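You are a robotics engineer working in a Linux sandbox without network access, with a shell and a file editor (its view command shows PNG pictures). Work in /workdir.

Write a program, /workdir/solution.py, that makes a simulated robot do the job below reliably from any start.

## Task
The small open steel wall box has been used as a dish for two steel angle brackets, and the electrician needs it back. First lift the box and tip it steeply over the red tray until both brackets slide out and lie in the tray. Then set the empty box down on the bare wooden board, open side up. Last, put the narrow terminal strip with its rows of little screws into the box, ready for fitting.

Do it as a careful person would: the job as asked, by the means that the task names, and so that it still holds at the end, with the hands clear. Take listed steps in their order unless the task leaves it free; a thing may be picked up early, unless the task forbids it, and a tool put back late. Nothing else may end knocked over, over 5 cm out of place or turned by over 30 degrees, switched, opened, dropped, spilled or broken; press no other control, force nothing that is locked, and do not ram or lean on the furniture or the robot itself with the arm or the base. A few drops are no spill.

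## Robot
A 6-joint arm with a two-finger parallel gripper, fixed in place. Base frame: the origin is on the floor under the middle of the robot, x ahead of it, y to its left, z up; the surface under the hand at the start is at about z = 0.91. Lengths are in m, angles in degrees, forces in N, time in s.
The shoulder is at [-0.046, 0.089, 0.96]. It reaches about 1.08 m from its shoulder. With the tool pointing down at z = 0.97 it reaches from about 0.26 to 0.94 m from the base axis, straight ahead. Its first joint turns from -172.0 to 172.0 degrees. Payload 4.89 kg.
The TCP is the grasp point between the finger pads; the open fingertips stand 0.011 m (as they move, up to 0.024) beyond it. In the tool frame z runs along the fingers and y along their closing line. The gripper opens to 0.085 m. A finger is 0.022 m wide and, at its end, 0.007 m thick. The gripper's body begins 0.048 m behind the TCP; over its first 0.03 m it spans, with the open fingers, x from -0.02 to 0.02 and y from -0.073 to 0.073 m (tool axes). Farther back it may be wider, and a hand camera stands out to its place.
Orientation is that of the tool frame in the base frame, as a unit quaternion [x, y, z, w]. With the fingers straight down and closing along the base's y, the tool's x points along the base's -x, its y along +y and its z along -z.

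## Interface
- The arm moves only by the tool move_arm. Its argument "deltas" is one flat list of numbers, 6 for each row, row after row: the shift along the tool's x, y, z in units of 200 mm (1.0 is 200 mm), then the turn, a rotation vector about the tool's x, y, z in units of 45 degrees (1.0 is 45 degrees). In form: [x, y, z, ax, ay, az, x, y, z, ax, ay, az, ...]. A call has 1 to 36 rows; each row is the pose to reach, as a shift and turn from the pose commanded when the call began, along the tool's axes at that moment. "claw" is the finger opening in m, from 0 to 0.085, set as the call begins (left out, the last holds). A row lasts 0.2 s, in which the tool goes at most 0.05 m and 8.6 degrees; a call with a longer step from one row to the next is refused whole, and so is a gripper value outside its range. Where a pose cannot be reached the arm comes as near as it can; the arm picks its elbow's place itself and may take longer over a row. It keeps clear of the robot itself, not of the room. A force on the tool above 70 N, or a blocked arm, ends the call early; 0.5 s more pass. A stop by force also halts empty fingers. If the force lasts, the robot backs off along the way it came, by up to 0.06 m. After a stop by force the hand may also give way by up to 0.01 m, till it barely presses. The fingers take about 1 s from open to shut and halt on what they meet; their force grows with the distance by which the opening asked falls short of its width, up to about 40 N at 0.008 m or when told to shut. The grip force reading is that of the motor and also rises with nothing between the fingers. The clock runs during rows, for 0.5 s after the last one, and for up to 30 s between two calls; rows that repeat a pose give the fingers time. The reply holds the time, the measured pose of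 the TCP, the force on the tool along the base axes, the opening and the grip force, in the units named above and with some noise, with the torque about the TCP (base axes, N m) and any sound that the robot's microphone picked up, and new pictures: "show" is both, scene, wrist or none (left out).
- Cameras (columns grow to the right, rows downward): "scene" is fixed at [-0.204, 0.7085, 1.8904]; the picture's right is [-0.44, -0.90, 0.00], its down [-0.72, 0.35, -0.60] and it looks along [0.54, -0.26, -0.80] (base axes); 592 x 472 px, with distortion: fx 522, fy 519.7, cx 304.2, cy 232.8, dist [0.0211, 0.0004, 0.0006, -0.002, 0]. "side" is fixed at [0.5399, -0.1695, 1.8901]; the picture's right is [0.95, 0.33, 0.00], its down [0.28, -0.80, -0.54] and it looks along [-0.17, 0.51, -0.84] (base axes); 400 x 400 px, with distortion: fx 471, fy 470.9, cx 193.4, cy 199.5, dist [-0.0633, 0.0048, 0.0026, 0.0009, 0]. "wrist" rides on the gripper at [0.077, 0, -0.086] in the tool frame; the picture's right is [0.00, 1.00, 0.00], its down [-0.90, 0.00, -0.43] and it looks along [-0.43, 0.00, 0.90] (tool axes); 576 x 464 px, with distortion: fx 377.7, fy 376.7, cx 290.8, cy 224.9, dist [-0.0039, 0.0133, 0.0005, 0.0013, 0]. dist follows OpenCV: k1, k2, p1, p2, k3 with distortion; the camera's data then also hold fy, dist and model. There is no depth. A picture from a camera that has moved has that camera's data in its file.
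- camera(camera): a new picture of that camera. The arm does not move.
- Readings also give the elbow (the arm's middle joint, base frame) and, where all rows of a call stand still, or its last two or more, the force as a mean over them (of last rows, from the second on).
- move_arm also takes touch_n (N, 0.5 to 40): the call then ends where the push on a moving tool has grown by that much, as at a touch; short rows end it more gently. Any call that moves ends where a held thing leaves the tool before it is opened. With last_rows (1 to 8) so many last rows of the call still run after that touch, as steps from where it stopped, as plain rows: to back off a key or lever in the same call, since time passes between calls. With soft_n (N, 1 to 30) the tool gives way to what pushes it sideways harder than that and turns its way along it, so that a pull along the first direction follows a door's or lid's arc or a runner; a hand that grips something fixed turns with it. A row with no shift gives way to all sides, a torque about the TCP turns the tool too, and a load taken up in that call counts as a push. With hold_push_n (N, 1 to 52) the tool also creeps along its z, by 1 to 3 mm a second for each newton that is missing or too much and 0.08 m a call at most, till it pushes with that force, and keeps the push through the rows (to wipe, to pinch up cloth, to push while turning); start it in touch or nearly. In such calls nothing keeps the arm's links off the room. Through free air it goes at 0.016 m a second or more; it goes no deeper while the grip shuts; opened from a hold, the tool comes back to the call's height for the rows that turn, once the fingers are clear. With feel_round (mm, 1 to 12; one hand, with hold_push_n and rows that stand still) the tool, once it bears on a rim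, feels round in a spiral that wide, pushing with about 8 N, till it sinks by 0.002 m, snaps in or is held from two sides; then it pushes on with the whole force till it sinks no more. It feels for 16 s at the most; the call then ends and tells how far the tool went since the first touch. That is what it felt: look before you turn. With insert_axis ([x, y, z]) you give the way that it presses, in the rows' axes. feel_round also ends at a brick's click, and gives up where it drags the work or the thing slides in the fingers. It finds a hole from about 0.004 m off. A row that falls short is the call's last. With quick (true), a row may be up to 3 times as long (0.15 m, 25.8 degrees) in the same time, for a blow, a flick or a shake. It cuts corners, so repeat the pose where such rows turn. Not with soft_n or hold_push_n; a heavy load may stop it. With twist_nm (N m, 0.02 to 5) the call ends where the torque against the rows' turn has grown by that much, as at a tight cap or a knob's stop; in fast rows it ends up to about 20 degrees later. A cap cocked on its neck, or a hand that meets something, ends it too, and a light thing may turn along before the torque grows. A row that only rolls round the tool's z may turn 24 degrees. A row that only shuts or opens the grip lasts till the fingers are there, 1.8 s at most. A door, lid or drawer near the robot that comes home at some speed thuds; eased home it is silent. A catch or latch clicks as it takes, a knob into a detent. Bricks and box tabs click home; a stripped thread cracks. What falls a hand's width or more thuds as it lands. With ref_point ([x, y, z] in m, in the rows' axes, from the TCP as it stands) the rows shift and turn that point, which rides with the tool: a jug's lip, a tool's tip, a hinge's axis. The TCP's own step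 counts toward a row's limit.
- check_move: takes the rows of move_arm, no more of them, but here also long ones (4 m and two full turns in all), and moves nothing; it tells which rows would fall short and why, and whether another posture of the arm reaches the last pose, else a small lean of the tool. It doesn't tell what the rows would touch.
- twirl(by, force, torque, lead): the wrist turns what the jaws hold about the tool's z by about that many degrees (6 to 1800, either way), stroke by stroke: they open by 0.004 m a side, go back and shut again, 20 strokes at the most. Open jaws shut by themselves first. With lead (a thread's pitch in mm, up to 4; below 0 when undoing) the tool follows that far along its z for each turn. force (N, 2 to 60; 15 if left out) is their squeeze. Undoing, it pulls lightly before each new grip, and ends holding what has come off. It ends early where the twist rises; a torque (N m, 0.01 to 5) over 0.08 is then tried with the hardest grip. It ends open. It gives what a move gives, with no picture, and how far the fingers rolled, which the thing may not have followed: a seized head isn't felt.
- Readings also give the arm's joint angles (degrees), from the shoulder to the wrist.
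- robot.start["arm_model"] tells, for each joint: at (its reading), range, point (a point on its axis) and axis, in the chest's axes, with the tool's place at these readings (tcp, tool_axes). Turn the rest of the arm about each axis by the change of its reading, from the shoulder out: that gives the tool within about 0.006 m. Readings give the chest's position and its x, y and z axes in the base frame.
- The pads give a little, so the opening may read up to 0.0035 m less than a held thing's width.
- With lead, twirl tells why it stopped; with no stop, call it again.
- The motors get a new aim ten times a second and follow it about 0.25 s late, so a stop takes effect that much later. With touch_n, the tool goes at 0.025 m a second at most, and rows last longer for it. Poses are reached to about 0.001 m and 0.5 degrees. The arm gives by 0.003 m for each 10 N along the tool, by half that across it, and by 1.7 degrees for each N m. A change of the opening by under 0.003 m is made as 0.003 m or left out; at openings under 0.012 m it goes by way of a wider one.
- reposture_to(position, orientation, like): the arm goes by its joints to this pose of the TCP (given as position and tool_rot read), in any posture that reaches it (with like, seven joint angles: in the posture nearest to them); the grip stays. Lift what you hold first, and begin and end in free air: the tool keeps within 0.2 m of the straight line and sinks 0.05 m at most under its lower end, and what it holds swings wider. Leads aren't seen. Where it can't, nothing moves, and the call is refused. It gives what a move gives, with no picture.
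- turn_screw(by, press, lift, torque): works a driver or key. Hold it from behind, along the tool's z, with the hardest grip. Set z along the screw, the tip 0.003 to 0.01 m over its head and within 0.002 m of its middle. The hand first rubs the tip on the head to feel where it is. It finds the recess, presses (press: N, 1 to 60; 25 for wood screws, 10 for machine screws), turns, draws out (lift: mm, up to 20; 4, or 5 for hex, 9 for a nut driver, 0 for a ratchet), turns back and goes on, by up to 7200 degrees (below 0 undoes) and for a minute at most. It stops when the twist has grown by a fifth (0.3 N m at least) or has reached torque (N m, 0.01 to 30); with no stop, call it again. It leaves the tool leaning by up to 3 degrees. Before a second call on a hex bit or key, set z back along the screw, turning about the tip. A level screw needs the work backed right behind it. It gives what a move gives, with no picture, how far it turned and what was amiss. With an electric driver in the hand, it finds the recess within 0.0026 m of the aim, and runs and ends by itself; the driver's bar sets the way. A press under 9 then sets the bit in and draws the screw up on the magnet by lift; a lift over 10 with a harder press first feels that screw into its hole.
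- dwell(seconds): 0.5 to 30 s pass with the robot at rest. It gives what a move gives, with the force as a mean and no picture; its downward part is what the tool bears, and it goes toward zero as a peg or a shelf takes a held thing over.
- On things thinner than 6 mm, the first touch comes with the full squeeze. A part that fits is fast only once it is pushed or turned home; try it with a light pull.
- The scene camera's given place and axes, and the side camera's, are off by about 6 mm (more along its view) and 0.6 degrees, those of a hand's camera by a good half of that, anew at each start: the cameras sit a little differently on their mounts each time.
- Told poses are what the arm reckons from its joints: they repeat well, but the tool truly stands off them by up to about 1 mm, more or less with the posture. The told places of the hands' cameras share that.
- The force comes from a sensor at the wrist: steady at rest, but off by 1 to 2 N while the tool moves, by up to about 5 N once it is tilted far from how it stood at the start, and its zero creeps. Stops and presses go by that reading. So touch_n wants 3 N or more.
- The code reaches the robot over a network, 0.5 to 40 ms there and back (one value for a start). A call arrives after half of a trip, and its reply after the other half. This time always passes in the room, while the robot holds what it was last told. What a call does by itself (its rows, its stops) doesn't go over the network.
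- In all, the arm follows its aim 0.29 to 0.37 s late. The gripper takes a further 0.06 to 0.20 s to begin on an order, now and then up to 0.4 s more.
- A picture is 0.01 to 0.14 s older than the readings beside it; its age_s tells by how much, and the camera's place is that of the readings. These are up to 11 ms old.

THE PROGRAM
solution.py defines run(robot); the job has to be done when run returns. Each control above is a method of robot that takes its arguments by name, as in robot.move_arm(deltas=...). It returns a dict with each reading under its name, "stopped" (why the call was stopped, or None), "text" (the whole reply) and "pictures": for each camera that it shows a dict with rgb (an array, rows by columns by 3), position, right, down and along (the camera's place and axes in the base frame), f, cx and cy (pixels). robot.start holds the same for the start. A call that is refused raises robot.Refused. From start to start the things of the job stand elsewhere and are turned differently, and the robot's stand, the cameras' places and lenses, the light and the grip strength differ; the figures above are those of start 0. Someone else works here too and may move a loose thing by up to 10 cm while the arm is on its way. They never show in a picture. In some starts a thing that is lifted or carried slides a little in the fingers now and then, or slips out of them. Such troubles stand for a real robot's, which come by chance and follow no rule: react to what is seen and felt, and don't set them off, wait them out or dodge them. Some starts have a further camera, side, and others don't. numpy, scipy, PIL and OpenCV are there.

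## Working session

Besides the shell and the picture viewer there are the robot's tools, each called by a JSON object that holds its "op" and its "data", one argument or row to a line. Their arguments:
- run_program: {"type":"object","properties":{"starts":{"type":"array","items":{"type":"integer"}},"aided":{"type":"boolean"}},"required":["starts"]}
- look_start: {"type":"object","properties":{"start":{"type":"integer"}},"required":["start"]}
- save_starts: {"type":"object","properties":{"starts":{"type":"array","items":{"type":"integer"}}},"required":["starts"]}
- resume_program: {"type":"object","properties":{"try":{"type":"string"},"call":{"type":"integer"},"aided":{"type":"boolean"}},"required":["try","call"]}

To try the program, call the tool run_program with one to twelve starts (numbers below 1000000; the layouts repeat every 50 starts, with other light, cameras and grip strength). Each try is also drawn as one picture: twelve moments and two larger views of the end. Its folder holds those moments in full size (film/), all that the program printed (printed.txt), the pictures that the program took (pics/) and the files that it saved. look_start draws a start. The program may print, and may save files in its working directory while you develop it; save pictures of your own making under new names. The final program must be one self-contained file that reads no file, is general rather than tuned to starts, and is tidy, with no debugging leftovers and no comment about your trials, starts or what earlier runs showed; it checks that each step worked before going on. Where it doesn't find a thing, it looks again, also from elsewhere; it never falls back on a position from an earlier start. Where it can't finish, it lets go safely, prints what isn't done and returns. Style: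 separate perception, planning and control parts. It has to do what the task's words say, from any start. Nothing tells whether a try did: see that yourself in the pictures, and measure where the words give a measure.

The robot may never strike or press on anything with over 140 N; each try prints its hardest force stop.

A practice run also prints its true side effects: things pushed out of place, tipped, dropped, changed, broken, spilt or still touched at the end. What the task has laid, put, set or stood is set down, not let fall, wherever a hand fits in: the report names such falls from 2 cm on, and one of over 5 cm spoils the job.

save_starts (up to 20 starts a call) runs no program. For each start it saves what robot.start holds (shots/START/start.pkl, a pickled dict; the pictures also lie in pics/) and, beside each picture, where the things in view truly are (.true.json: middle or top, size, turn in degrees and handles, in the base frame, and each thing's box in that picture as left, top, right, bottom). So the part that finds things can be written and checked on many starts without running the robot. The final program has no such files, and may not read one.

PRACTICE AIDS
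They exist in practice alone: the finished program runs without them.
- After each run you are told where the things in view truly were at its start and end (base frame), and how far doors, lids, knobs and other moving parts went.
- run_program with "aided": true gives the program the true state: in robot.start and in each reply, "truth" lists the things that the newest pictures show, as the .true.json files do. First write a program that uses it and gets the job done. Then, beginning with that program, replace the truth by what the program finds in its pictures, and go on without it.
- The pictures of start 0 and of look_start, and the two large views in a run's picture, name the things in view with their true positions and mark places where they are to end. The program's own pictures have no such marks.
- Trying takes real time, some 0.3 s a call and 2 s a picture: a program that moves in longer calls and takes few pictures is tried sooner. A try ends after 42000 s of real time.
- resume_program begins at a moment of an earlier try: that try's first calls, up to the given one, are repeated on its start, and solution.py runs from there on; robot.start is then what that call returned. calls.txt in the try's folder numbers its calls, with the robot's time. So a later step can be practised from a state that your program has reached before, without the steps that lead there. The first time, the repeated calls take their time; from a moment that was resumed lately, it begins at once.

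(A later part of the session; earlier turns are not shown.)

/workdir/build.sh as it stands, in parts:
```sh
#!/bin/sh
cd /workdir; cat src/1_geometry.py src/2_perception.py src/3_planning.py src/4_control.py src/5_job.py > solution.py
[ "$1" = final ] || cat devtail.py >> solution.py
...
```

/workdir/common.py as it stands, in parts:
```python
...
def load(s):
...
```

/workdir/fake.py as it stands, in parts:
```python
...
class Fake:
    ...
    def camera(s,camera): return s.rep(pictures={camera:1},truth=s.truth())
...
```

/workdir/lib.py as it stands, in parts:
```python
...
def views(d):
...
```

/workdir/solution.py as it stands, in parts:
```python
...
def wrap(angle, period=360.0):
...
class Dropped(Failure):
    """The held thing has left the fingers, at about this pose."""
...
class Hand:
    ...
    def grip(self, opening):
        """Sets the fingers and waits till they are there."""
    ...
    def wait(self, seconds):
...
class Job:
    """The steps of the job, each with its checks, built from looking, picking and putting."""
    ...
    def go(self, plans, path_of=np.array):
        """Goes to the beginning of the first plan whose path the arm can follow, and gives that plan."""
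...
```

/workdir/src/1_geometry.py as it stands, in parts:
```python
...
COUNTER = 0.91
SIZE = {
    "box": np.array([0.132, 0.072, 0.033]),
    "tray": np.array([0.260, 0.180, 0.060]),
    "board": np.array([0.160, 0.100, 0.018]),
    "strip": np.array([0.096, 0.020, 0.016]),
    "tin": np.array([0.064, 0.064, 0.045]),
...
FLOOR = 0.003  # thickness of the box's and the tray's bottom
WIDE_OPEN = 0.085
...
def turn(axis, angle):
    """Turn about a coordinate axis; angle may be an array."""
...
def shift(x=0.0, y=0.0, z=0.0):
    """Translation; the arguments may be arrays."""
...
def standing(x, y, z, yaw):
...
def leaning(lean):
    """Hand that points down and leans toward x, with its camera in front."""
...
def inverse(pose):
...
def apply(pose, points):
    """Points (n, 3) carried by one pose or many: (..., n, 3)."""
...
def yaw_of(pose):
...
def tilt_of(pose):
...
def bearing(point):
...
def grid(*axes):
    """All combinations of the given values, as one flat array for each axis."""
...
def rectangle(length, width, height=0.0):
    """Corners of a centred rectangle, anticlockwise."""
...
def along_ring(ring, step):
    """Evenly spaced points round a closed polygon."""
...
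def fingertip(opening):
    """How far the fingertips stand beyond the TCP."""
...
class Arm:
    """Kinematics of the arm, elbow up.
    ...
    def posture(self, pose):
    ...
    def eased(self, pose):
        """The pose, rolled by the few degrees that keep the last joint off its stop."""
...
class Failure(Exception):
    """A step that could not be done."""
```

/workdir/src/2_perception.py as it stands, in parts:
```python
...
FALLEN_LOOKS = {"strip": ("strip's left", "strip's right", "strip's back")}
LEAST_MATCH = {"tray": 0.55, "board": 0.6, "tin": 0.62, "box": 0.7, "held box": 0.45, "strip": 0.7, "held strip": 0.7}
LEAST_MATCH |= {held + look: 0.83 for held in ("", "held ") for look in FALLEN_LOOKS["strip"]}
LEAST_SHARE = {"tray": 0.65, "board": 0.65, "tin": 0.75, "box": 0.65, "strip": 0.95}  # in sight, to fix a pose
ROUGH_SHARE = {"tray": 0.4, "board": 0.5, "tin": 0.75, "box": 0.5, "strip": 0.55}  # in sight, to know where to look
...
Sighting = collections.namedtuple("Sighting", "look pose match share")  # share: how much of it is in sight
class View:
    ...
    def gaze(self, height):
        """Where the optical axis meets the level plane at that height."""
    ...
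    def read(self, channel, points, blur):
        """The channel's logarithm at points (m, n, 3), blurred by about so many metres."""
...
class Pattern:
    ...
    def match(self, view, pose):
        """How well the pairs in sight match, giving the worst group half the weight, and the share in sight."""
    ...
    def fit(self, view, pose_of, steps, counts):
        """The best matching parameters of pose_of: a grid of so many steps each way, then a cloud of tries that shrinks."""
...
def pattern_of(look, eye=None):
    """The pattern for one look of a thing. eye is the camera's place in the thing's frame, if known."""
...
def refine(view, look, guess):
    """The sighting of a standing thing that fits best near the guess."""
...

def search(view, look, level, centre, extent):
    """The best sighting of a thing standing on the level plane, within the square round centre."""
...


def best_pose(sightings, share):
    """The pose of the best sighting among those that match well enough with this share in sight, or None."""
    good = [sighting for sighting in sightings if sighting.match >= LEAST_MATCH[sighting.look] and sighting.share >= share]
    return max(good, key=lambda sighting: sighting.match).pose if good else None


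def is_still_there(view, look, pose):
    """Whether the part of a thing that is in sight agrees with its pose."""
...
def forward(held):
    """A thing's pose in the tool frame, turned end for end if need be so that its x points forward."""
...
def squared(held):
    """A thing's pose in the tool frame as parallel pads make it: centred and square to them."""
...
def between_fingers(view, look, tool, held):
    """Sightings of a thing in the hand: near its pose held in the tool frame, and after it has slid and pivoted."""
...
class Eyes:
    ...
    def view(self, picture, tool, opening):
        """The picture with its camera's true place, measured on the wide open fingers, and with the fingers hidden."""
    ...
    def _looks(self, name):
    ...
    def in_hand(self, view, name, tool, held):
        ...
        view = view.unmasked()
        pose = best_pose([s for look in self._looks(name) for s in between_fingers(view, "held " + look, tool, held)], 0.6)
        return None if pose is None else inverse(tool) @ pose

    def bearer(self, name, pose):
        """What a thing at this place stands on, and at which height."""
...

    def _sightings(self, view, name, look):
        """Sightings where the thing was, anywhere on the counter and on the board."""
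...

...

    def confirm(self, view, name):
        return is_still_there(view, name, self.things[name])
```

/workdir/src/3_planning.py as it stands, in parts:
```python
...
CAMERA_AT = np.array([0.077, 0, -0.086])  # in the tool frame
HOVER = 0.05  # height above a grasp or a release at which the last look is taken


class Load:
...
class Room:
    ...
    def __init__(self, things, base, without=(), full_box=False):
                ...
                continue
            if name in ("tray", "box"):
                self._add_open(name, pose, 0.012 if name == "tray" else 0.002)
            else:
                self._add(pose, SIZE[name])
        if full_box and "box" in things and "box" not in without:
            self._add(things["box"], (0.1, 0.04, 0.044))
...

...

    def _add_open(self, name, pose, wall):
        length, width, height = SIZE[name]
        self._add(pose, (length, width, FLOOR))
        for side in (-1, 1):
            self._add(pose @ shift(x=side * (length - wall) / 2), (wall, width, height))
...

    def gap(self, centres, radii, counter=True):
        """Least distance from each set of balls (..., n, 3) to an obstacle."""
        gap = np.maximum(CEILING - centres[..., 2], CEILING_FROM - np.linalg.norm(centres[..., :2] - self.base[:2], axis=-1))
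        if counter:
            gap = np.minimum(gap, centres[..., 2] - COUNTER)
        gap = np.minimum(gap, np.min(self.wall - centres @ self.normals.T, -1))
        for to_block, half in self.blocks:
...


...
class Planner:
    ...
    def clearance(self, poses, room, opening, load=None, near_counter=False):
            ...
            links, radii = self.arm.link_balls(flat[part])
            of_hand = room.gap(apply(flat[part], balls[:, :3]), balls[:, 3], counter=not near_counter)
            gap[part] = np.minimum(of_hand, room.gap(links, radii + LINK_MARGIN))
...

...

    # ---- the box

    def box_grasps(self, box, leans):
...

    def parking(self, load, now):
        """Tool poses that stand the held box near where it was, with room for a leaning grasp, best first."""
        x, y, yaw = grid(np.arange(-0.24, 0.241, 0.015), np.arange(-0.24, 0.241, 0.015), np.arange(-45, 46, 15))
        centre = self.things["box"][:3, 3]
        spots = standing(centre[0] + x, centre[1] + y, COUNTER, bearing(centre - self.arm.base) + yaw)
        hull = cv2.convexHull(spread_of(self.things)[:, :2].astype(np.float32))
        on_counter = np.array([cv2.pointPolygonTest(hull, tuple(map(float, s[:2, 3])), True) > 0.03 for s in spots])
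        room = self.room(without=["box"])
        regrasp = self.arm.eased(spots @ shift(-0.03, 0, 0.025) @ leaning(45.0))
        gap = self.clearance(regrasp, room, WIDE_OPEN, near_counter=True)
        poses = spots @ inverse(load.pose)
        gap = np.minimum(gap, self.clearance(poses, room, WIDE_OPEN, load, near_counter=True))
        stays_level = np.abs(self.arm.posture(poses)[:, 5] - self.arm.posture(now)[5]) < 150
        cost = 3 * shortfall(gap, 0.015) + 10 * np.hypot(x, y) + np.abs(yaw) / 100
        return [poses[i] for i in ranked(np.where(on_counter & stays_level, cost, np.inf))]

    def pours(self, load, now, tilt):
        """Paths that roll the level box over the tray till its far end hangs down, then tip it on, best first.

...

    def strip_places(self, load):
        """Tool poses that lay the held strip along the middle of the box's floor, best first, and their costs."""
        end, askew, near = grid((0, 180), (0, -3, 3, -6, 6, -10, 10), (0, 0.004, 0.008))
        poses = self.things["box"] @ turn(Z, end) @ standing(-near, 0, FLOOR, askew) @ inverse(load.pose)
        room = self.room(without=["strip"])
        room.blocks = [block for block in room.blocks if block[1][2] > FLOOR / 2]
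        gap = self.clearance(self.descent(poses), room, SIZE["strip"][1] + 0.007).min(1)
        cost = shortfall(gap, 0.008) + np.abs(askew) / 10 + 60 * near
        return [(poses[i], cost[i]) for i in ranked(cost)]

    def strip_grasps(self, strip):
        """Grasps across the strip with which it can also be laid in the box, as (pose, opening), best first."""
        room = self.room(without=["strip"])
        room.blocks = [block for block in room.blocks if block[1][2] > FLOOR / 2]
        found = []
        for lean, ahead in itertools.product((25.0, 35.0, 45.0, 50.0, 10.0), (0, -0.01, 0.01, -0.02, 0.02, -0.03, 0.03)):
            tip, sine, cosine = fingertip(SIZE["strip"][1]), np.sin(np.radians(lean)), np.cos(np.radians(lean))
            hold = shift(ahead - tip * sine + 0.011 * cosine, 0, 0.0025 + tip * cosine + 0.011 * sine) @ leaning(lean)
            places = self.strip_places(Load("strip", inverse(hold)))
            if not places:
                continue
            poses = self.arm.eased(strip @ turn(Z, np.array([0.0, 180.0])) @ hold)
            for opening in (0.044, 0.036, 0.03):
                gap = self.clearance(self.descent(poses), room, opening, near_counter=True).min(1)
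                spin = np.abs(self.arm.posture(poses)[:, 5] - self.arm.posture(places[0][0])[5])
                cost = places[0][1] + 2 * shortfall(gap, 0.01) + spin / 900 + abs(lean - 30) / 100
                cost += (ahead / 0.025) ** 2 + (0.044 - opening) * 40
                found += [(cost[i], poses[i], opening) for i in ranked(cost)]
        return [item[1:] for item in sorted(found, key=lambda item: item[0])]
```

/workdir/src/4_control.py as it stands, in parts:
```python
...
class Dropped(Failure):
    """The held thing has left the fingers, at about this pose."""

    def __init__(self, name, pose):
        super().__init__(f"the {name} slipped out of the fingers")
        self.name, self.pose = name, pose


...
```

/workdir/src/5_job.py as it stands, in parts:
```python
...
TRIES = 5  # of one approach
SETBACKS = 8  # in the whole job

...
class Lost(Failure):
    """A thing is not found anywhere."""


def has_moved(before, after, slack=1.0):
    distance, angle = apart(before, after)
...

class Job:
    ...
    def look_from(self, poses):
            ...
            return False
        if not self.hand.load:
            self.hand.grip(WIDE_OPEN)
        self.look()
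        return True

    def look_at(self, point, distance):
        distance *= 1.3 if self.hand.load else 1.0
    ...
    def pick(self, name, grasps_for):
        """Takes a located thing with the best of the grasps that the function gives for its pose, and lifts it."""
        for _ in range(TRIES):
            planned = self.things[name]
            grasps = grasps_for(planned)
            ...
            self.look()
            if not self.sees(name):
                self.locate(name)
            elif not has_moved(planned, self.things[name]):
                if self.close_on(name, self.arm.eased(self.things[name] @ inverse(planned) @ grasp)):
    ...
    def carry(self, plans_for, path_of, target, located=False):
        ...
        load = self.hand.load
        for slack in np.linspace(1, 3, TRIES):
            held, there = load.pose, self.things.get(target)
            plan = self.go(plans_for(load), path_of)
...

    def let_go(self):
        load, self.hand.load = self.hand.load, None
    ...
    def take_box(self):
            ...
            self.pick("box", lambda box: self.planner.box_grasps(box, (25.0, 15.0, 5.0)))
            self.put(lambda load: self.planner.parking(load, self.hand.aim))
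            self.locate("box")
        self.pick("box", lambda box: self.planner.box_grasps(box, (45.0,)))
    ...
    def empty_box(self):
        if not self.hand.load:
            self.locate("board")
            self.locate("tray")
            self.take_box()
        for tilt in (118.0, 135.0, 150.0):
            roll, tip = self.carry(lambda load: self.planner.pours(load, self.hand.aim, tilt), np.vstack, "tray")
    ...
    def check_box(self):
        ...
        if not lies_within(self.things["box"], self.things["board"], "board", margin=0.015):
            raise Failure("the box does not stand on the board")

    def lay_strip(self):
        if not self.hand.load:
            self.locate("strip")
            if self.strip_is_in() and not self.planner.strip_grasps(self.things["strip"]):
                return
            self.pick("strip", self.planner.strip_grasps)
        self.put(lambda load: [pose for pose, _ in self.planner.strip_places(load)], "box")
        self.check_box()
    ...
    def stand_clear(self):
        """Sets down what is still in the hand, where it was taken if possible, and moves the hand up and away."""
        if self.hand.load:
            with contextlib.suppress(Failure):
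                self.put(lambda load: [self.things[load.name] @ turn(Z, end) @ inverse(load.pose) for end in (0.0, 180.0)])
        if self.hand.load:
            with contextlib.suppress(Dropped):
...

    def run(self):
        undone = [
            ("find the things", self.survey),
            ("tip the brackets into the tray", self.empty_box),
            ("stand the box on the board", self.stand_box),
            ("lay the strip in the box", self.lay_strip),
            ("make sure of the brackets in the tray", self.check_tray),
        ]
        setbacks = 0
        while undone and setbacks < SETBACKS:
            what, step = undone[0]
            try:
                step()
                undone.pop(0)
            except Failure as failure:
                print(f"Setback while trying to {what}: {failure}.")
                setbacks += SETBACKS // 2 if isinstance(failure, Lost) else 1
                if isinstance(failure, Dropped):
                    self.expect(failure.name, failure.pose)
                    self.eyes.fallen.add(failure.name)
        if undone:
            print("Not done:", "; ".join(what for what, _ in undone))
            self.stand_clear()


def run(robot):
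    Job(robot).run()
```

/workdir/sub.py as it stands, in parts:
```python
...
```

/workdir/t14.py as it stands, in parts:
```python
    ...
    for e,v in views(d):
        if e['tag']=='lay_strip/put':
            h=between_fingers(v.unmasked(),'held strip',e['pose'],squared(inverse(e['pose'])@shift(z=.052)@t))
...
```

View /workdir/v/a.jpg

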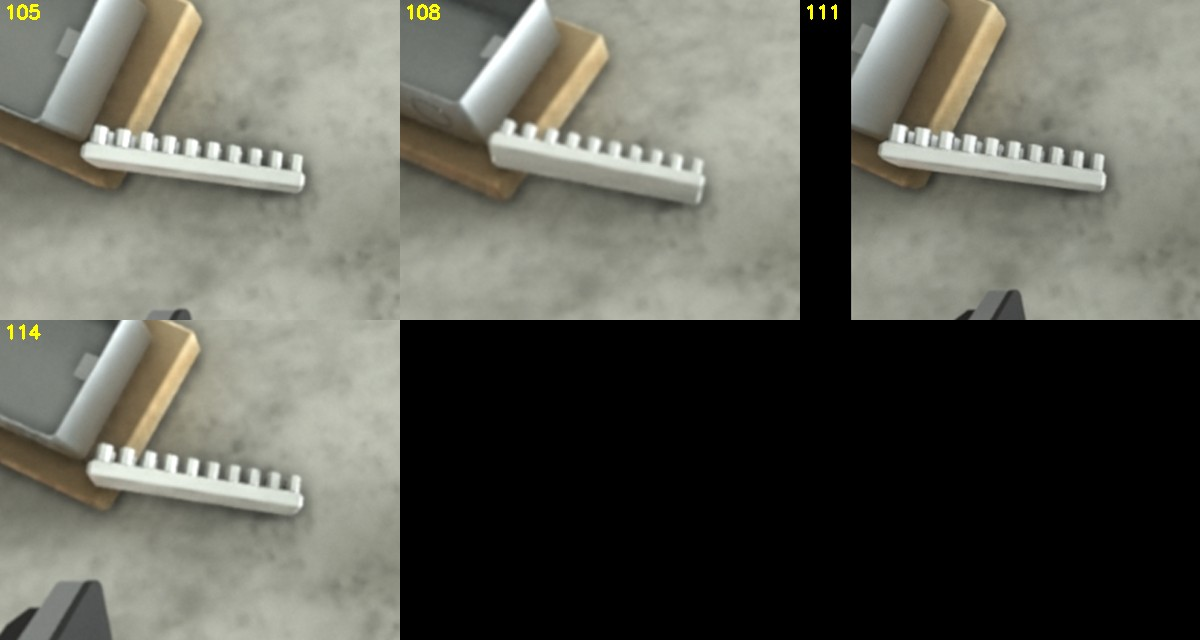

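```bash
cd /workdir; python - <<'E'
from sub import *
sub('src/2_perception.py',[('''def search(view, look, level''','''def refine_propped(view, look, guess):
    """The best sighting of the strip with one end on the level of the guess and the other propped up on something."""
    pattern = pattern_of(look)
    sight = view.position - guess[:3, 3]
    across = sight - (sight @ guess[:3, 0]) * guess[:3, 0]

    def pose_of(x, y, yaw, swing):  # swinging toward the camera changes only its length in the picture
        level = guess @ standing(x, y, 0.0, yaw)
        axis = level[..., :3, 0] + np.multiply.outer(np.tan(np.radians(swing)), across / np.linalg.norm(across))
        slope = np.arcsin(axis[..., 2] / np.linalg.norm(axis, axis=-1))
        middle = level[..., :3, 3] + np.multiply.outer(np.abs(np.sin(slope)) * SIZE["strip"][0] / 2, sight / sight[2])
        return standing(*middle.T, bearing(axis)) @ turn(Y, -np.degrees(slope))

    pose = pose_of(*pattern.fit(view, pose_of, np.array([0.0015, 0.002, 1.5, 4.0]), (13, 3, 2, 10)))
    return Sighting(look, pose, *pattern.match(view, pose))


def search(view, look, level''')])
E
cat > t20.py <<'E'
exec(open('lib.py').read())
import time
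d='runs/019_start12'; S=standing(0.682,0.67,.93,106)
for e,v in views(d):
    if not 102<e['n']<150: continue
    out=[]; t=time.time()
    for lk in ('strip',)+FALLEN_LOOKS['strip']:
        s0=search(v,lk,.91,v.gaze(.91),.33); s=refine_propped(v,lk,s0.pose); c=apply(s.pose,np.array([[0,0,.0105]]))[0]; er=(c-S[:3,3])*1000
        out.append(f"{s0.match:.2f}>{s.match:.2f}/{s.share:.1f} "+(f"({er[0]:.0f},{er[1]:.0f},{er[2]:.0f} t{tilt_of(s.pose):.0f})" if np.linalg.norm(er)<30 else f'{c[0]:.2f},{c[1]:.2f}').ljust(16))
    print(e['n'],*out,f'{time.time()-t:.0f}s')
E
python t20.py
```

```text
105 0.25>0.30/0.7 0.76,0.44        0.31>1.00/1.0 (-2,-1,-2 t10)   0.36>0.62/1.0 (13,-8,0 t12)    0.58>0.84/1.0 (-1,-1,0 t12)    8s
108 0.30>0.29/1.0 (-7,-2,-9 t1)    0.39>0.99/1.0 (-1,-0,-1 t11)   0.37>0.65/1.0 (11,-7,-0 t11)   -0.04>0.74/1.0 (-7,-3,1 t13)    7s
111 0.22>0.36/0.7 0.67,0.70        0.33>1.00/1.0 (-2,-2,-2 t10)   0.35>0.63/1.0 (15,-7,-2 t10)   0.58>0.80/1.0 (-0,-1,-1 t11)   8s
114 0.34>0.59/1.0 (-1,-5,-0 t12)   0.56>1.00/1.0 (-2,-0,-1 t10)   0.57>0.62/1.0 (12,-6,-6 t4)    0.54>0.78/1.0 (-1,0,1 t12)     7s
117 0.20>0.53/0.4 0.79,0.48        0.33>0.30/1.0 (8,-27,-5 t5)    0.32>0.38/1.0 0.70,0.64        0.17>0.21/1.0 0.73,0.41        6s
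120 0.17>0.18/1.0 0.82,0.34        0.42>0.42/0.8 0.76,0.45        0.49>0.64/0.5 0.74,0.47        0.39>0.41/1.0 1.01,0.29        7s
123 0.25>0.00/0.0 0.63,0.21        0.37>0.17/0.6 0.75,0.50        0.34>0.34/0.8 0.78,0.51        0.44>0.57/0.8 0.75,0.49        8s
126 0.19>0.32/0.9 0.32,0.69        0.26>0.22/1.0 0.34,0.72        0.30>0.30/1.0 0.34,0.72        0.38>0.56/1.0 0.38,0.70        8s
129 0.17>0.18/1.0 0.50,0.78        0.16>0.20/1.0 0.38,0.71        0.34>0.31/0.7 0.69,0.71        0.41>0.36/1.0 0.69,0.77        7s
132 0.36>0.35/0.9 0.57,0.24        0.26>0.27/1.0 0.60,0.27        0.25>0.24/1.0 0.36,0.30        0.89>0.93/0.7 0.58,0.24        6s
135 0.26>0.39/0.5 0.70,0.12        0.84>0.84/0.5 0.70,0.07        0.78>0.81/0.5 0.72,0.13        0.41>0.47/0.6 0.70,0.11        6s
138 0.40>0.41/1.0 0.52,0.30        0.30>0.32/1.0 0.73,0.09        0.30>0.30/0.7 0.76,0.09        0.34>0.38/1.0 0.63,0.18        7s
141 0.46>0.48/1.0 0.62,0.20        0.37>0.85/0.4 0.69,0.14        0.33>0.33/1.0 0.64,0.19        0.57>0.82/1.0 0.63,0.19        7s
144 0.49>0.52/1.0 0.52,0.29        0.27>0.43/1.0 0.70,0.12        0.37>0.57/0.7 0.71,0.13        0.38>0.44/1.0 0.53,0.29        7s
147 0.60>0.62/1.0 0.34,0.46        0.48>0.48/0.7 0.30,0.70        0.49>0.50/0.6 0.33,0.70        0.41>0.50/1.0 0.30,0.51        7s
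```

```bash
cd /workdir; python - <<'E'
from sub import *
between('src/2_perception.py','    def _sightings(self, view, name, look):','    def confirm(','''    def _on_bearer(self, view, name, look, pose):
        """The sighting of a thing standing on what bears it, near the line of sight through this pose."""
        level, sight = self.bearer(name, pose)[1], pose[:3, 3] - view.position
        sighting = refine(view, look, standing(*pose[:3, 3] + sight * (level - pose[2, 3]) / sight[2], yaw_of(pose)))
        return sighting if self.bearer(name, sighting.pose)[1] == level else sighting._replace(match=0.0)

    def _sightings(self, view, name, look):
        """Sightings where the thing was, then on the counter and the board; of a fallen strip also at a slant."""
        if name in self.things:
            yield self._on_bearer(view, name, look, self.things[name])
        areas = [(COUNTER, view.gaze(COUNTER), 0.33)]
        if name in ("box", "strip") and "board" in self.things:
            areas.append((COUNTER + SIZE["board"][2], self.things["board"][:3, 3], 0.16))
        seeds = []
        for area in areas:
            seeds.append(search(view, look, *area).pose)
            yield self._on_bearer(view, name, look, seeds[-1])
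        if name == "strip" and name in self.fallen:
            box = self.things["box"][:3, 3]
            seeds.append(search(view, look, box[2] + SIZE["box"][2], box, 0.16).pose)
            yield from (refine_propped(view, look, seed) for seed in seeds)

    def find(self, view, name, roughly=False):
        """Looks for a thing where it was, then all over the picture; roughly, a part of it in sight will do."""
        for sightings in zip(*[self._sightings(view, name, look) for look in self._looks(name)]):
            pose = best_pose(sightings, (ROUGH_SHARE if roughly else LEAST_SHARE)[name])
            if pose is not None:
                turned_round = pose[:3, 0] @ self.things.get(name, pose)[:3, 0] < 0
                self.things[name] = pose @ turn(Z, 180.0 * turned_round)
                return True
        return False

''')
sub('src/2_perception.py',[('''LEAST_MATCH |= {held + look: 0.83 for held in ("", "held ") for look in FALLEN_LOOKS["strip"]}''','''LEAST_MATCH |= {look: 0.88 for look in FALLEN_LOOKS["strip"]} | {"held " + look: 0.83 for look in FALLEN_LOOKS["strip"]}''')])
sub('src/3_planning.py',[('''        if counter:
            gap = np.minimum(gap, centres[..., 2] - COUNTER)
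''','''        height = centres[..., 2] - COUNTER
        gap = np.minimum(gap, np.where(near_counter & (height > radii - 0.002), np.inf, height))
'''),
('''    def gap(self, centres, radii, counter=True):
        """Least distance from each set of balls (..., n, 3) to an obstacle."""''','''    def gap(self, centres, radii, near_counter=False):
        """Least distance from each set of balls (..., n, 3) to an obstacle; near_counter allows touching the counter."""'''),
("counter=not near_counter)","near_counter)"),
('''        end, askew, near = grid((0, 180), (0, -3, 3, -6, 6, -10, 10), (0, 0.004, 0.008))
        poses = self.things["box"] @ turn(Z, end) @ standing(-near, 0, FLOOR, askew) @ inverse(load.pose)
''','''        end, askew, near, slant = grid((0, 180), (0, -3, 3, -6, 6, -10, 10), (0, 0.004, 0.008), slants)
        height = FLOOR + np.abs(np.sin(np.radians(slant))) * SIZE["strip"][0] / 2
        poses = self.things["box"] @ turn(Z, end) @ standing(-near, 0, height, askew) @ turn(Y, slant) @ inverse(load.pose)
'''),
("    def strip_places(self, load):","    def strip_places(self, load, slants=(0, -6, 6, -12, 12)):"),
("np.abs(askew) / 10 + 60 * near\n","np.abs(askew) / 10 + 60 * near + np.abs(slant) / 6\n"),
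('''self.strip_places(Load("strip", inverse(hold)))''','''self.strip_places(Load("strip", inverse(hold)), slants=(0,))'''),
])
s=open('src/3_planning.py').read()
a=s.index("    def parking("); b=s.index("    def pours(")
s=s[:a]+s[b:]
s=s.replace('''    # ---- the box
''','''    def parking(self, load, now):
        """Tool poses that stand the load near where it was taken, with room for a leaning grasp, best first."""
        x, y, yaw = grid(np.arange(-0.24, 0.241, 0.015), np.arange(-0.24, 0.241, 0.015), np.arange(-45, 46, 15))
        centre = self.things[load.name][:3, 3]
        spots = standing(centre[0] + x, centre[1] + y, COUNTER, bearing(centre - self.arm.base) + yaw)
        hull = cv2.convexHull(spread_of(self.things)[:, :2].astype(np.float32))
        on_counter = np.array([cv2.pointPolygonTest(hull, tuple(map(float, s[:2, 3])), True) > 0.03 for s in spots])
        room = self.room(without=[load.name])
        regrasp = self.arm.eased(spots @ shift(-0.03, 0, 0.025) @ leaning(45.0))
        gap = self.clearance(regrasp, room, WIDE_OPEN, near_counter=True)
        poses = spots @ inverse(load.pose)
        gap = np.minimum(gap, self.clearance(poses, room, WIDE_OPEN, load, near_counter=True))
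        spin = np.abs(self.arm.posture(poses)[:, 5] - self.arm.posture(now)[5])
        cost = 3 * shortfall(gap, 0.015) + 10 * np.hypot(x, y) + np.abs(yaw) / 100 + spin / 30
        return [poses[i] for i in ranked(np.where(on_counter, cost, np.inf))]

    # ---- the box
''')
open('src/3_planning.py','w').write(s)
sub('src/1_geometry.py',[('''    """A step that could not be done."""
''','''    """A step that could not be done; weight tells how much of the robot's patience that uses up."""

    weight = 2
''')])
sub('src/4_control.py',[('''at about this pose."""

''','''at about this pose."""

    weight = 1

''')])
sub('src/5_job.py',[("SETBACKS = 8  # in the whole job","PATIENCE = 20  # for the setbacks of the whole job, by their weights"),
('''    """A thing is not found anywhere."""
''','''    """A thing is not found anywhere."""

    weight = 8
'''),
('''        for _ in range(TRIES):
            planned =''','''        for slack in np.linspace(1, 3, TRIES):
            planned ='''),
("elif not has_moved(planned, self.things[name]):","elif not has_moved(planned, self.things[name], slack):"),
('''            self.put(lambda load: self.planner.parking(load, self.hand.aim))
''','''            self.park()
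'''),
('''    def let_go(self):''','''    def park(self):
        """Sets the load down on the counter, so that it can be taken afresh."""
        self.put(lambda load: self.planner.parking(load, self.hand.aim))

    def let_go(self):'''),
('''        """Sets down what is still in the hand, where it was taken if possible, and moves the hand up and away."""''','''        """Sets down what is still in the hand, if need be on what is right under it, and moves the hand up and away."""'''),
('''                self.put(lambda load: [self.things[load.name] @ turn(Z, end) @ inverse(load.pose) for end in (0.0, 180.0)])
''','''                self.park()
'''),
('''        if not self.hand.load:
            self.locate("board")
            self.locate("tray")
            self.take_box()
''','''        self.locate("board")
        self.locate("tray")
        self.take_box()
'''),
('''        if not self.hand.load:
            self.locate("strip")
            if self.strip_is_in() and not self.planner.strip_grasps(self.things["strip"]):
                return
            self.pick("strip", self.planner.strip_grasps)
''','''        self.locate("strip")
        if self.strip_is_in() and not self.planner.strip_grasps(self.things["strip"]):
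            return
        self.pick("strip", self.planner.strip_grasps)
'''),
])
between('src/5_job.py','        setbacks = 0\n','        if undone:','''        patience, failed = PATIENCE, False
        while undone and patience > 0:
            what, step = undone[0]
            try:
                if failed and self.hand.load:
                    self.park()
                step()
                undone.pop(0)
                failed = False
            except Failure as failure:
                print(f"Setback while trying to {what}: {failure}.")
                patience, failed = patience - failure.weight, True
                if isinstance(failure, Dropped):
                    self.expect(failure.name, failure.pose)
                    self.eyes.fallen.add(failure.name)
''')
E
./build.sh; grep -n "" runs/019_start12/calls.txt | sed -n '100,104p'; grep -n "" runs/019_start153/calls.txt | sed -n '85,90p'
```

```text
100:100 181.3 s check_move
101:101 186.2 s move_arm
102:102 186.2 s check_move
103:103 191.5 s move_arm
104:104 194.7 s move_arm
85:85 151.4 s check_move
86:86 157.6 s move_arm
87:87 163.9 s move_arm
88:88 163.9 s camera
89:89 166.0 s check_move
90:90 171.8 s move_arm
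```

```bash
cd /workdir; sed -i 's|np.abs(yaw) / 100 + spin / 30|np.abs(yaw) / 100 + spin / 80|' src/3_planning.py; cat > droptail2.py <<'E'

_run=run
def run(robot):
    rng=np.random.default_rng(int(abs(robot.start['position'][0])*1e4)+int(robot.start['pictures']['wrist']['f']*100)); left=[3]
    put=Job.put
    def dropping(J,places_for,bearer=None,located=False):
        H=J.hand; P=J.planner
        if H.load.name=='strip' and bearer=='box' and left[0]:
            left[0]-=1; c=[]
            for _ in range(300):
                p=P.descent(places_for(H.load)[0])[0] if not _ else p
                q=shift(*rng.uniform(-.1,.1,2),rng.uniform(0,.02))@p; q[:3,:3]=(turn(Z,rng.uniform(-50,50))@p)[:3,:3]
                if (q-p)[:2,3]@p[:2,3]<.02 and P.clearance(q[None],P.room(without=['strip']),.04,H.load)[0]>.008: c.append(q)
            J.go(c); load,H.load=H.load,None; H.grip(.04); H.wait(.6)
            for t in H.robot.camera(camera='scene')['truth']:
                if 'strip' in t['name']: print('fell',(inverse(J.things['box'])@[*t['centre'],1])[:3].round(3),'yaw',round(wrap(t['yaw']-yaw_of(J.things['box']),180)),'tilt',t['tilt'])
            raise Dropped('strip',H.pose@load.pose)
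        return put(J,places_for,bearer,located)
    Job.put=dropping
    _run(robot)
E
(cat src/[1-5]*.py devtail.py droptail2.py) > solution.py; python -c "import ast;ast.parse(open('solution.py').read())"
```

```text
(no output)
```

{"op": "run_program", "data": {
  "starts": [52,58],
  "aided": true
}}

```text
start 52: the program ran to its end; ended at 1329 s after 424 calls; force stops 0; side effects: none; picture: runs/020_start52/film.png
truly, at the start (base frame, m): double back box middle [0.45, 0.492, 0.926], turned 45.0 degrees; odds tray middle [0.494, 0.829, 0.94], turned 160.0 degrees; angle bracket middle [0.429, 0.471, 0.934], turned 45.0 degrees; angle bracket middle [0.471, 0.513, 0.934], turned 45.0 degrees; bare skirting sample middle [0.721, 0.664, 0.919], turned 26.0 degrees; terminal strip middle [0.568, 0.409, 0.918], turned -80.0 degrees
truly, at the end (base frame, m): double back box middle [0.647, 0.601, 0.942], turned 47.0 degrees; odds tray middle [0.492, 0.825, 0.94], turned 160.0 degrees; angle bracket middle [0.437, 0.792, 0.934], turned -59.0 degrees; angle bracket middle [0.515, 0.83, 0.934], turned 38.0 degrees; bare skirting sample middle [0.721, 0.664, 0.919], turned 26.0 degrees; terminal strip middle [0.634, 0.596, 0.934], turned 35.0 degrees; tin of flux middle [0.683, 0.457, 0.932], turned 45.0 degrees; far top drawer middle [0.533, 0.651, 0.759], slid to 0.0 (shut 0.0, open 0.42)
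truly, parts that move: far top drawer slides from 0 (shut) to 420 (open) mm: 0 at the start, 0 to 0 on the way, 0 at the end; oven mode dial turns from 0 (shut) to 270 (open) degrees: 0 at the start, 0 to 0 on the way, 0 at the end; far middle drawer slides from 0 (shut) to 420 (open) mm: 0 at the start, 0 to 0 on the way, 0 at the end
fell [-0.006 -0.019  0.014] yaw 2 tilt 105
Setback while trying to lay the strip in the box: the strip slipped out of the fingers.
fell [-0.111 -0.025  0.006] yaw 9 tilt 12
Setback while trying to lay the strip in the box: the strip slipped out of the fingers.
Setback while trying to lay the strip in the box: the fingers did not get hold of the strip.
Setback while trying to lay the strip in the box: the fingers did not get hold of the strip.
Setback while trying to lay the strip in the box: the fingers did not get hold of the strip.
Setback while trying to lay the strip in the box: the fingers did not get hold of the strip.
Setback while trying to lay the strip in the box: the fingers did not get hold of the strip.
Setback while trying to lay the strip in the box: the fingers did not get hold of the strip.
Setback while trying to lay the strip in the box: the fingers did not get hold of the strip.
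Setback while trying to lay the strip in the box: the fingers did not get hold of the strip.
Setback while trying to lay the strip in the box: the fingers did not get hold of the strip.
Not done: lay the strip in the box; make sure of the brackets in the tray

start 58: the program ran to its end; ended at 172 s after 118 calls; force stops 0; side effects: none; picture: runs/020_start58/film.png
truly, at the start (base frame, m): double back box middle [0.428, -0.314, 0.926], turned -45.0 degrees; odds tray middle [0.692, -0.379, 0.94], turned 128.0 degrees; angle bracket middle [0.407, -0.293, 0.934], turned -45.0 degrees; angle bracket middle [0.449, -0.336, 0.934], turned -45.0 degrees; bare skirting sample middle [0.571, -0.64, 0.919], turned 46.0 degrees; terminal strip middle [0.282, -0.373, 0.918], turned -113.0 degrees; tin of flux middle [0.393, -0.548, 0.932], turned -45.0 degrees
truly, at the end (base frame, m): double back box middle [0.566, -0.626, 0.944], turned -113.0 degrees; odds tray middle [0.691, -0.38, 0.94], turned 128.0 degrees; angle bracket middle [0.613, -0.337, 0.934], turned -21.0 degrees; angle bracket middle [0.623, -0.395, 0.934], turned -140.0 degrees; bare skirting sample middle [0.571, -0.64, 0.919], turned 46.0 degrees; terminal strip middle [0.477, -0.63, 0.918], turned -114.0 degrees; tin of flux middle [0.393, -0.548, 0.932], turned -45.0 degrees; far top drawer middle [0.509, -0.32, 0.759], slid to 0.0 (shut 0.0, open 0.42)
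truly, parts that move: far top drawer slides from 0 (shut) to 420 (open) mm: 0 at the start, 0 to 0 on the way, 0 at the end; far middle drawer slides from 0 (shut) to 420 (open) mm: 0 at the start, 0 to 0 on the way, 0 at the end
Setback while trying to tip the brackets into the tray: the box slipped out of the fingers.
fell [ 0.039 -0.081 -0.01 ] yaw -1 tilt 0
Setback while trying to lay the strip in the box: the strip slipped out of the fingers.
Setback while trying to lay the strip in the box: there is no room for the hand at the strip.
Setback while trying to lay the strip in the box: there is no room for the hand at the strip.
Setback while trying to lay the strip in the box: there is no room for the hand at the strip.
Setback while trying to lay the strip in the box: there is no room for the hand at the strip.
Setback while trying to lay the strip in the box: there is no room for the hand at the strip.
Setback while trying to lay the strip in the box: there is no room for the hand at the strip.
Setback while trying to lay the strip in the box: there is no room for the hand at the strip.
Setback while trying to lay the strip in the box: there is no room for the hand at the strip.
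Setback while trying to lay the strip in the box: there is no room for the hand at the strip.
Not done: lay the strip in the box; make sure of the brackets in the tray
```

```bash
cd /workdir; sed -n '/lay_strip/,$p' runs/020_start52/trace.txt | grep -v "picture$" | sed 's/lay_strip\///; s/cpu=[0-9]* //; s/locate\/inspect\/look_at/insp/' | cut -c1-150 | sed -n '12,66p' | grep -v "insp.* t="; python - <<'E'
import json
L=json.load(open('runs/020_start52/log.json')); last={}
for e in L:
    for t in e['rep'].get('truth') or []:
        if t['name'] in('double back box','terminal strip'):
            k=(t['centre'],t['yaw'],t['tilt'])
            if last.get(t['name'])!=k and e['n']>75: print(e['n'],t['name'][:8],k)
            last[t['name']]=k
E
```

```text
#68 lay_strip t=115.5 p=[0.703, 0.6684, 1.0201] op=0.04 F=[-2.1, -1.2, -0.2]   
     find strip [0.7268 0.6485 0.931 ] yaw 27.9 tilt 0.0
#74 pick t=128.5 p=[0.6499, 0.6411, 1.0743] op=0.044 F=[-1.5, -1.3, 0.0] {'claw': 0.044}  
#76 pick/go t=130.0 p=[0.7225, 0.6452, 1.0079] op=0.044 F=[-2.1, -0.9, 0.1]   
     find strip [0.7269 0.6478 0.931 ] yaw 28.7 tilt 0.0
#78 pick/close_on t=133.3 p=[0.7232, 0.6465, 0.9592] op=0.044 F=[-1.7, -1.3, 0.3] {'touch_n': 4.0}  
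     in_hand strip [-1.0, -5.4, -0.5, 0.9]
#80 pick/close_on t=141.2 p=[0.7232, 0.6465, 0.9594] op=0.0189 F=[-2.4, -1.2, 0.0] {'claw': 0.0}  
#81 pick/close_on t=142.8 p=[0.7228, 0.6457, 1.0287] op=0.0189 F=[-2.0, -1.0, -2.1]   
#83 go t=149.9 p=[0.6892, 0.6266, 1.0512] op=0.0189 F=[-1.6, -0.6, -1.7]   
#84 go t=156.3 p=[0.6541, 0.6081, 1.0292] op=0.0189 F=[-1.2, -0.9, -1.1]   
#85 lay_strip t=158.1 p=[0.6542, 0.6081, 1.0291] op=0.04 F=[-1.3, -0.6, 0.3] {'claw': 0.04}  
#86 lay_strip t=159.3 p=[0.6542, 0.6081, 1.0292] op=0.04 F=[-1.1, -0.7, 0.2]   
     find strip [0.6326 0.6013 0.91  ] yaw 35.7 tilt 0.0
#92 pick t=170.9 p=[0.6119, 0.5652, 1.0539] op=0.044 F=[-1.1, -0.5, -0.3] {'claw': 0.044}  
#94 pick/go t=177.4 p=[0.6215, 0.5825, 1.0203] op=0.044 F=[-1.4, -0.7, -0.1]   
#95 pick/go t=183.8 p=[0.6288, 0.598, 0.9877] op=0.044 F=[-1.8, -0.8, 0.3]   
     find strip no
     find strip [0.6369 0.5987 0.9231] yaw 36.1 tilt 15.9
#101 pick t=211.3 p=[0.576, 0.5732, 1.0534] op=0.0445 F=[-1.5, -0.6, -0.2] {'claw': 0.044}  
#103 pick/go t=212.9 p=[0.6279, 0.592, 0.9986] op=0.0445 F=[-2.3, -0.9, 0.1]   
     find strip no
     find strip [0.6344 0.6011 0.9129] yaw 35.4 tilt 3.5
#109 pick t=240.8 p=[0.5786, 0.5708, 1.0664] op=0.044 F=[-1.2, -0.7, -0.3] {'claw': 0.044}  
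#111 pick/go t=242.3 p=[0.6295, 0.5969, 0.9905] op=0.044 F=[-2.1, -0.7, -0.2]   
     find strip no
     find strip [0.634  0.5968 0.928 ] yaw 35.0 tilt 0.0
#117 pick t=272.0 p=[0.5776, 0.5735, 1.0563] op=0.044 F=[-1.7, -0.9, -0.4] {'claw': 0.044}  
#119 pick/go t=273.3 p=[0.6313, 0.594, 1.0055] op=0.044 F=[-1.5, -0.9, -0.3]   
     find strip no
     find strip [0.6361 0.6029 0.9329] yaw 36.1 tilt 28.5
#125 pick t=301.5 p=[0.5762, 0.5692, 1.0713] op=0.0435 F=[-1.7, -0.7, -0.4] {'claw': 0.044}  
#127 pick/go t=303.2 p=[0.6261, 0.5946, 1.0083] op=0.0435 F=[-2.7, -1.0, -0.3]   
     find strip [0.6341 0.5957 0.928 ] yaw 35.6 tilt 0.0
     find strip [0.6374 0.5988 0.9223] yaw 35.7 tilt 14.8
#133 pick t=330.0 p=[0.5765, 0.5683, 1.0706] op=0.0445 F=[-1.8, -0.9, -0.7] {'claw': 0.044}  
#135 pick/go t=331.5 p=[0.6283, 0.592, 0.999] op=0.0445 F=[-2.4, -1.1, -0.1]   
     find strip no
     find strip [0.6404 0.5971 0.9322] yaw 35.1 tilt 27.6
80 double b ([0.717, 0.674, 0.945], 28.0, 0)
80 terminal ([0.726, 0.65, 0.942], 28.0, 90)
81 double b ([0.717, 0.673, 1.014], 28.0, 0)
81 terminal ([0.725, 0.649, 1.011], 28.0, 90)
83 double b ([0.714, 0.613, 1.038], -149.0, 69)
83 terminal ([0.702, 0.635, 1.042], -149.0, 92)
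84 double b ([0.639, 0.631, 1.014], 50.0, 0)
84 terminal ([0.655, 0.612, 1.012], 50.0, 90)
85 double b ([0.647, 0.601, 0.942], 47.0, 12)
85 terminal ([0.634, 0.596, 0.934], 35.0, 12)
```

```bash
cd /workdir; python - <<'E'
from sub import *
between('src/3_planning.py','    def strip_grasps(self, strip):',None,'''    def strip_grasps(self, strip):
        """Grasps across the strip as (pose, opening), best first. Those that can also lay it in the box come first."""
        room = self.room(without=["strip", "floors"])
        tip, found = fingertip(SIZE["strip"][1]), []
        end, bank = grid((0, 180), (0, -10, 10))
        for lean, ahead in itertools.product((25.0, 35.0, 45.0, 50.0, 10.0, 0.0), np.arange(-4, 5) * 0.01):
            sine, cosine = np.sin(np.radians(lean)), np.cos(np.radians(lean))
            hold = shift(ahead - tip * sine + 0.011 * cosine, 0, tip * cosine + 0.011 * sine) @ leaning(lean)
            places = self.strip_places(Load("strip", inverse(shift(z=PINCH) @ hold)), slants=(0,))
            poses = self.arm.eased(strip @ standing(0, 0, PINCH + np.abs(bank) / 5000, end) @ turn(X, bank) @ hold)
            cost = abs(lean - 30) / 100 + (ahead / 0.025) ** 2 + np.abs(bank) / 4
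            if places:
                cost += places[0][1] + np.abs(self.arm.posture(poses)[:, 5] - self.arm.posture(places[0][0])[5]) / 900
            else:
                cost += 10
            gap = self.clearance(poses, room, SIZE["strip"][1] + 0.003, near_counter=True) + 0.004
            for opening in (0.029, 0.036, 0.044):  # nothing else may come between the fingers as they shut
                gap = np.minimum(gap, self.clearance(self.descent(poses), room, opening, near_counter=True).min(1))
                total = cost + 2 * shortfall(gap, 0.01) + (0.044 - opening) * 40
                found += [(total[i], poses[i], opening) for i in ranked(total)]
        return [item[1:] for item in sorted(found, key=lambda item: item[0])]

''')
sub('src/3_planning.py',[('''        room = self.room(without=["strip"])
        room.blocks = [block for block in room.blocks if block[1][2] > FLOOR / 2]
        gap = self.clearance(self.descent(poses), room, SIZE''','''        gap = self.clearance(self.descent(poses), self.room(without=["strip", "floors"]), SIZE'''),
('''            if name in ("tray", "box"):
                self._add_open(name, pose, 0.012 if name == "tray" else 0.002)
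            else:
                self._add(pose, SIZE[name])
''','''            if name not in ("tray", "box"):
                self._add(pose, SIZE[name])
                continue
            self._add_walls(name, pose, 0.012 if name == "tray" else 0.002)
            if "floors" not in without:
                self._add(pose, (*SIZE[name][:2], FLOOR))
'''),
("def _add_open(","def _add_walls("),("        self._add(pose, (length, width, FLOOR))\n",""),
("last look is taken\n","last look is taken\nPINCH = 0.002  # height of the fingertips over the strip's underside\n"),
])
between('src/2_perception.py','    def find(self, view',None,'''    def find(self, view, name, roughly=False):
        """Looks for a thing where it was, then all over the picture; roughly, a part of it in sight will do."""
        best = None
        for sightings in zip(*[self._sightings(view, name, look) for look in self._looks(name)]):
            best = best_of([best, *sightings] if best else sightings, (ROUGH_SHARE if roughly else LEAST_SHARE)[name])
            if best and (name not in self.fallen or best.match > SURE_MATCH):
                break
        if best:
            turned_round = best.pose[:3, 0] @ self.things.get(name, best.pose)[:3, 0] < 0
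            self.things[name] = best.pose @ turn(Z, 180.0 * turned_round)
        return best is not None

    def confirm(self, view, name):
        return any(is_still_there(view, look, self.things[name]) for look in self._looks(name))

''')
sub('src/2_perception.py',[('''def best_pose(sightings, share):
    """The pose of the best sighting among''','''def best_of(sightings, share):
    """The best sighting among'''),
("    return max(good, key=lambda sighting: sighting.match).pose if good else None","    return max(good, key=lambda sighting: sighting.match, default=None)"),
('''        pose = best_pose([s for look in self._looks(name) for s in between_fingers(view, "held " + look, tool, held)], 0.6)
        return None if pose is None else inverse(tool) @ pose''','''        best = best_of([s for look in self._looks(name) for s in between_fingers(view, "held " + look, tool, held)], 0.6)
        return inverse(tool) @ best.pose if best else None'''),
("LEAST_SHARE = {","SURE_MATCH = 0.93  # beyond which no other way for a fallen thing to lie is tried\nLEAST_SHARE = {"),
('''(13, 3, 2, 10)))
    return Sighting(look, pose, *pattern.match(view, pose))''','''(13, 3, 2, 10)))
    match, share = pattern.match(view, pose)
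    return Sighting(look, pose, match - 0.02, share)  # a level strip that fits as well is likelier'''),
])
sub('src/5_job.py',[("            if not self.sees(name):\n                self.locate(name)\n            elif","            if not (self.sees(name) or self.eyes.confirm(self.view, name)):\n                self.locate(name)\n            elif"),
('''def has_moved(''','''class OffBoard(Failure):
    """The box has to be stood on the board once more."""


def has_moved('''),
('''raise Failure("the box does not stand on the board")''','''raise OffBoard("the box does not stand on the board")'''),
])
between('src/5_job.py','    def run(self):','def run(robot)','''    def run(self):
        steps = {
            self.survey: "find the things",
            self.empty_box: "tip the brackets into the tray",
            self.stand_box: "stand the box on the board",
            self.lay_strip: "lay the strip in the box",
            self.check_tray: "make sure of the brackets in the tray",
        }
        undone, patience, failed = list(steps), PATIENCE, False
        while undone and patience > 0:
            try:
                if failed and self.hand.load:
                    self.park()
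                undone[0]()
                undone, failed = undone[1:], False
            except Failure as failure:
                print(f"Setback while trying to {steps[undone[0]]}: {failure}.")
                patience, failed = patience - failure.weight, True
                if isinstance(failure, Dropped):
                    self.expect(failure.name, failure.pose)
                    self.eyes.fallen.add(failure.name)
                if isinstance(failure, OffBoard) and self.stand_box not in undone:
                    undone.insert(0, self.stand_box)
        if undone:
            print("Not done:", "; ".join(steps[step] for step in undone))
            self.stand_clear()


''')
E
cat > t21.py <<'E'
import numpy as np, json, time
for f in ('1_geometry','2_perception','3_planning'): exec(open(f'src/{f}.py').read())
np.set_printoptions(precision=3,suppress=True,linewidth=200)
L=json.load(open('runs/020_start58/log.json')); arm=Arm(L[0]['rep'])
T=dict(board=standing(0.571,-0.64,.91,46),tray=standing(0.691,-.38,.91,128),box=standing(0.566,-.626,.928,-113),tin=standing(0.393,-.548,.91,-45),strip=standing(0.477,-.63,.91,-114))
P=Planner(arm,T); P.box_full=False
t=time.time(); G=P.strip_grasps(T['strip']); print(len(G),time.time()-t)
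for g,op in G[:4]: print(op,(inverse(T['strip'])@g)[:3,2:].T.ravel(),len(P.strip_places(Load('strip',squared(forward(inverse(g)@T['strip']))))))
rng=np.random.default_rng(0)
for i in range(30):
    while 1:
        S=standing(*(T['board'][:2,3]+rng.uniform(-.16,.16,2)),.91,rng.uniform(0,180)); pts=apply(S,along_ring(rectangle(.096,.02,.005),.005))
        g=P.room(without=['strip']).gap(pts,0.,True)
        if 0<g<.04 and S[:2,3]@T['board'][:2,3]<T['board'][:2,3]@T['board'][:2,3]+.02: break
    T['strip']=S; print(f"gap {g*1000:.0f}: {len(P.strip_grasps(S))}",end='; ',flush=True)
E
python t21.py
```

```text
99 1.8845038414001465
0.036 [ 0.     0.174 -0.985 -0.021 -0.004  0.027] 84
0.029 [ 0.     0.174 -0.985 -0.021 -0.004  0.027] 84
0.029 [ 0.     0.174 -0.985 -0.011 -0.004  0.027] 96
0.029 [ 0.423  0.157 -0.893 -0.01  -0.004  0.029] 105
gap 22: 507; gap 17: 412; gap 10: 770; gap 12: 814; gap 16: 687; gap 27: 623; gap 3: 196; gap 35: 605; gap 20: 420; gap 23: 379; gap 23: 640; gap 13: 639; gap 31: 400; gap 7: 465; gap 35: 406; gap 27: 454; gap 17: 66; gap 27: 405; gap 4: 54; gap 34: 410; gap 13: 243; gap 28: 522; gap 29: 429; gap 1: 455; gap 25: 420; gap 18: 402; gap 11: 856; gap 7: 432; gap 25: 25; gap 1: 488; 
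```

```bash
cd /workdir; (cat src/[1-5]*.py devtail.py droptail2.py) > solution.py; python -c "import ast;ast.parse(open('solution.py').read())"
```

```text
(no output)
```

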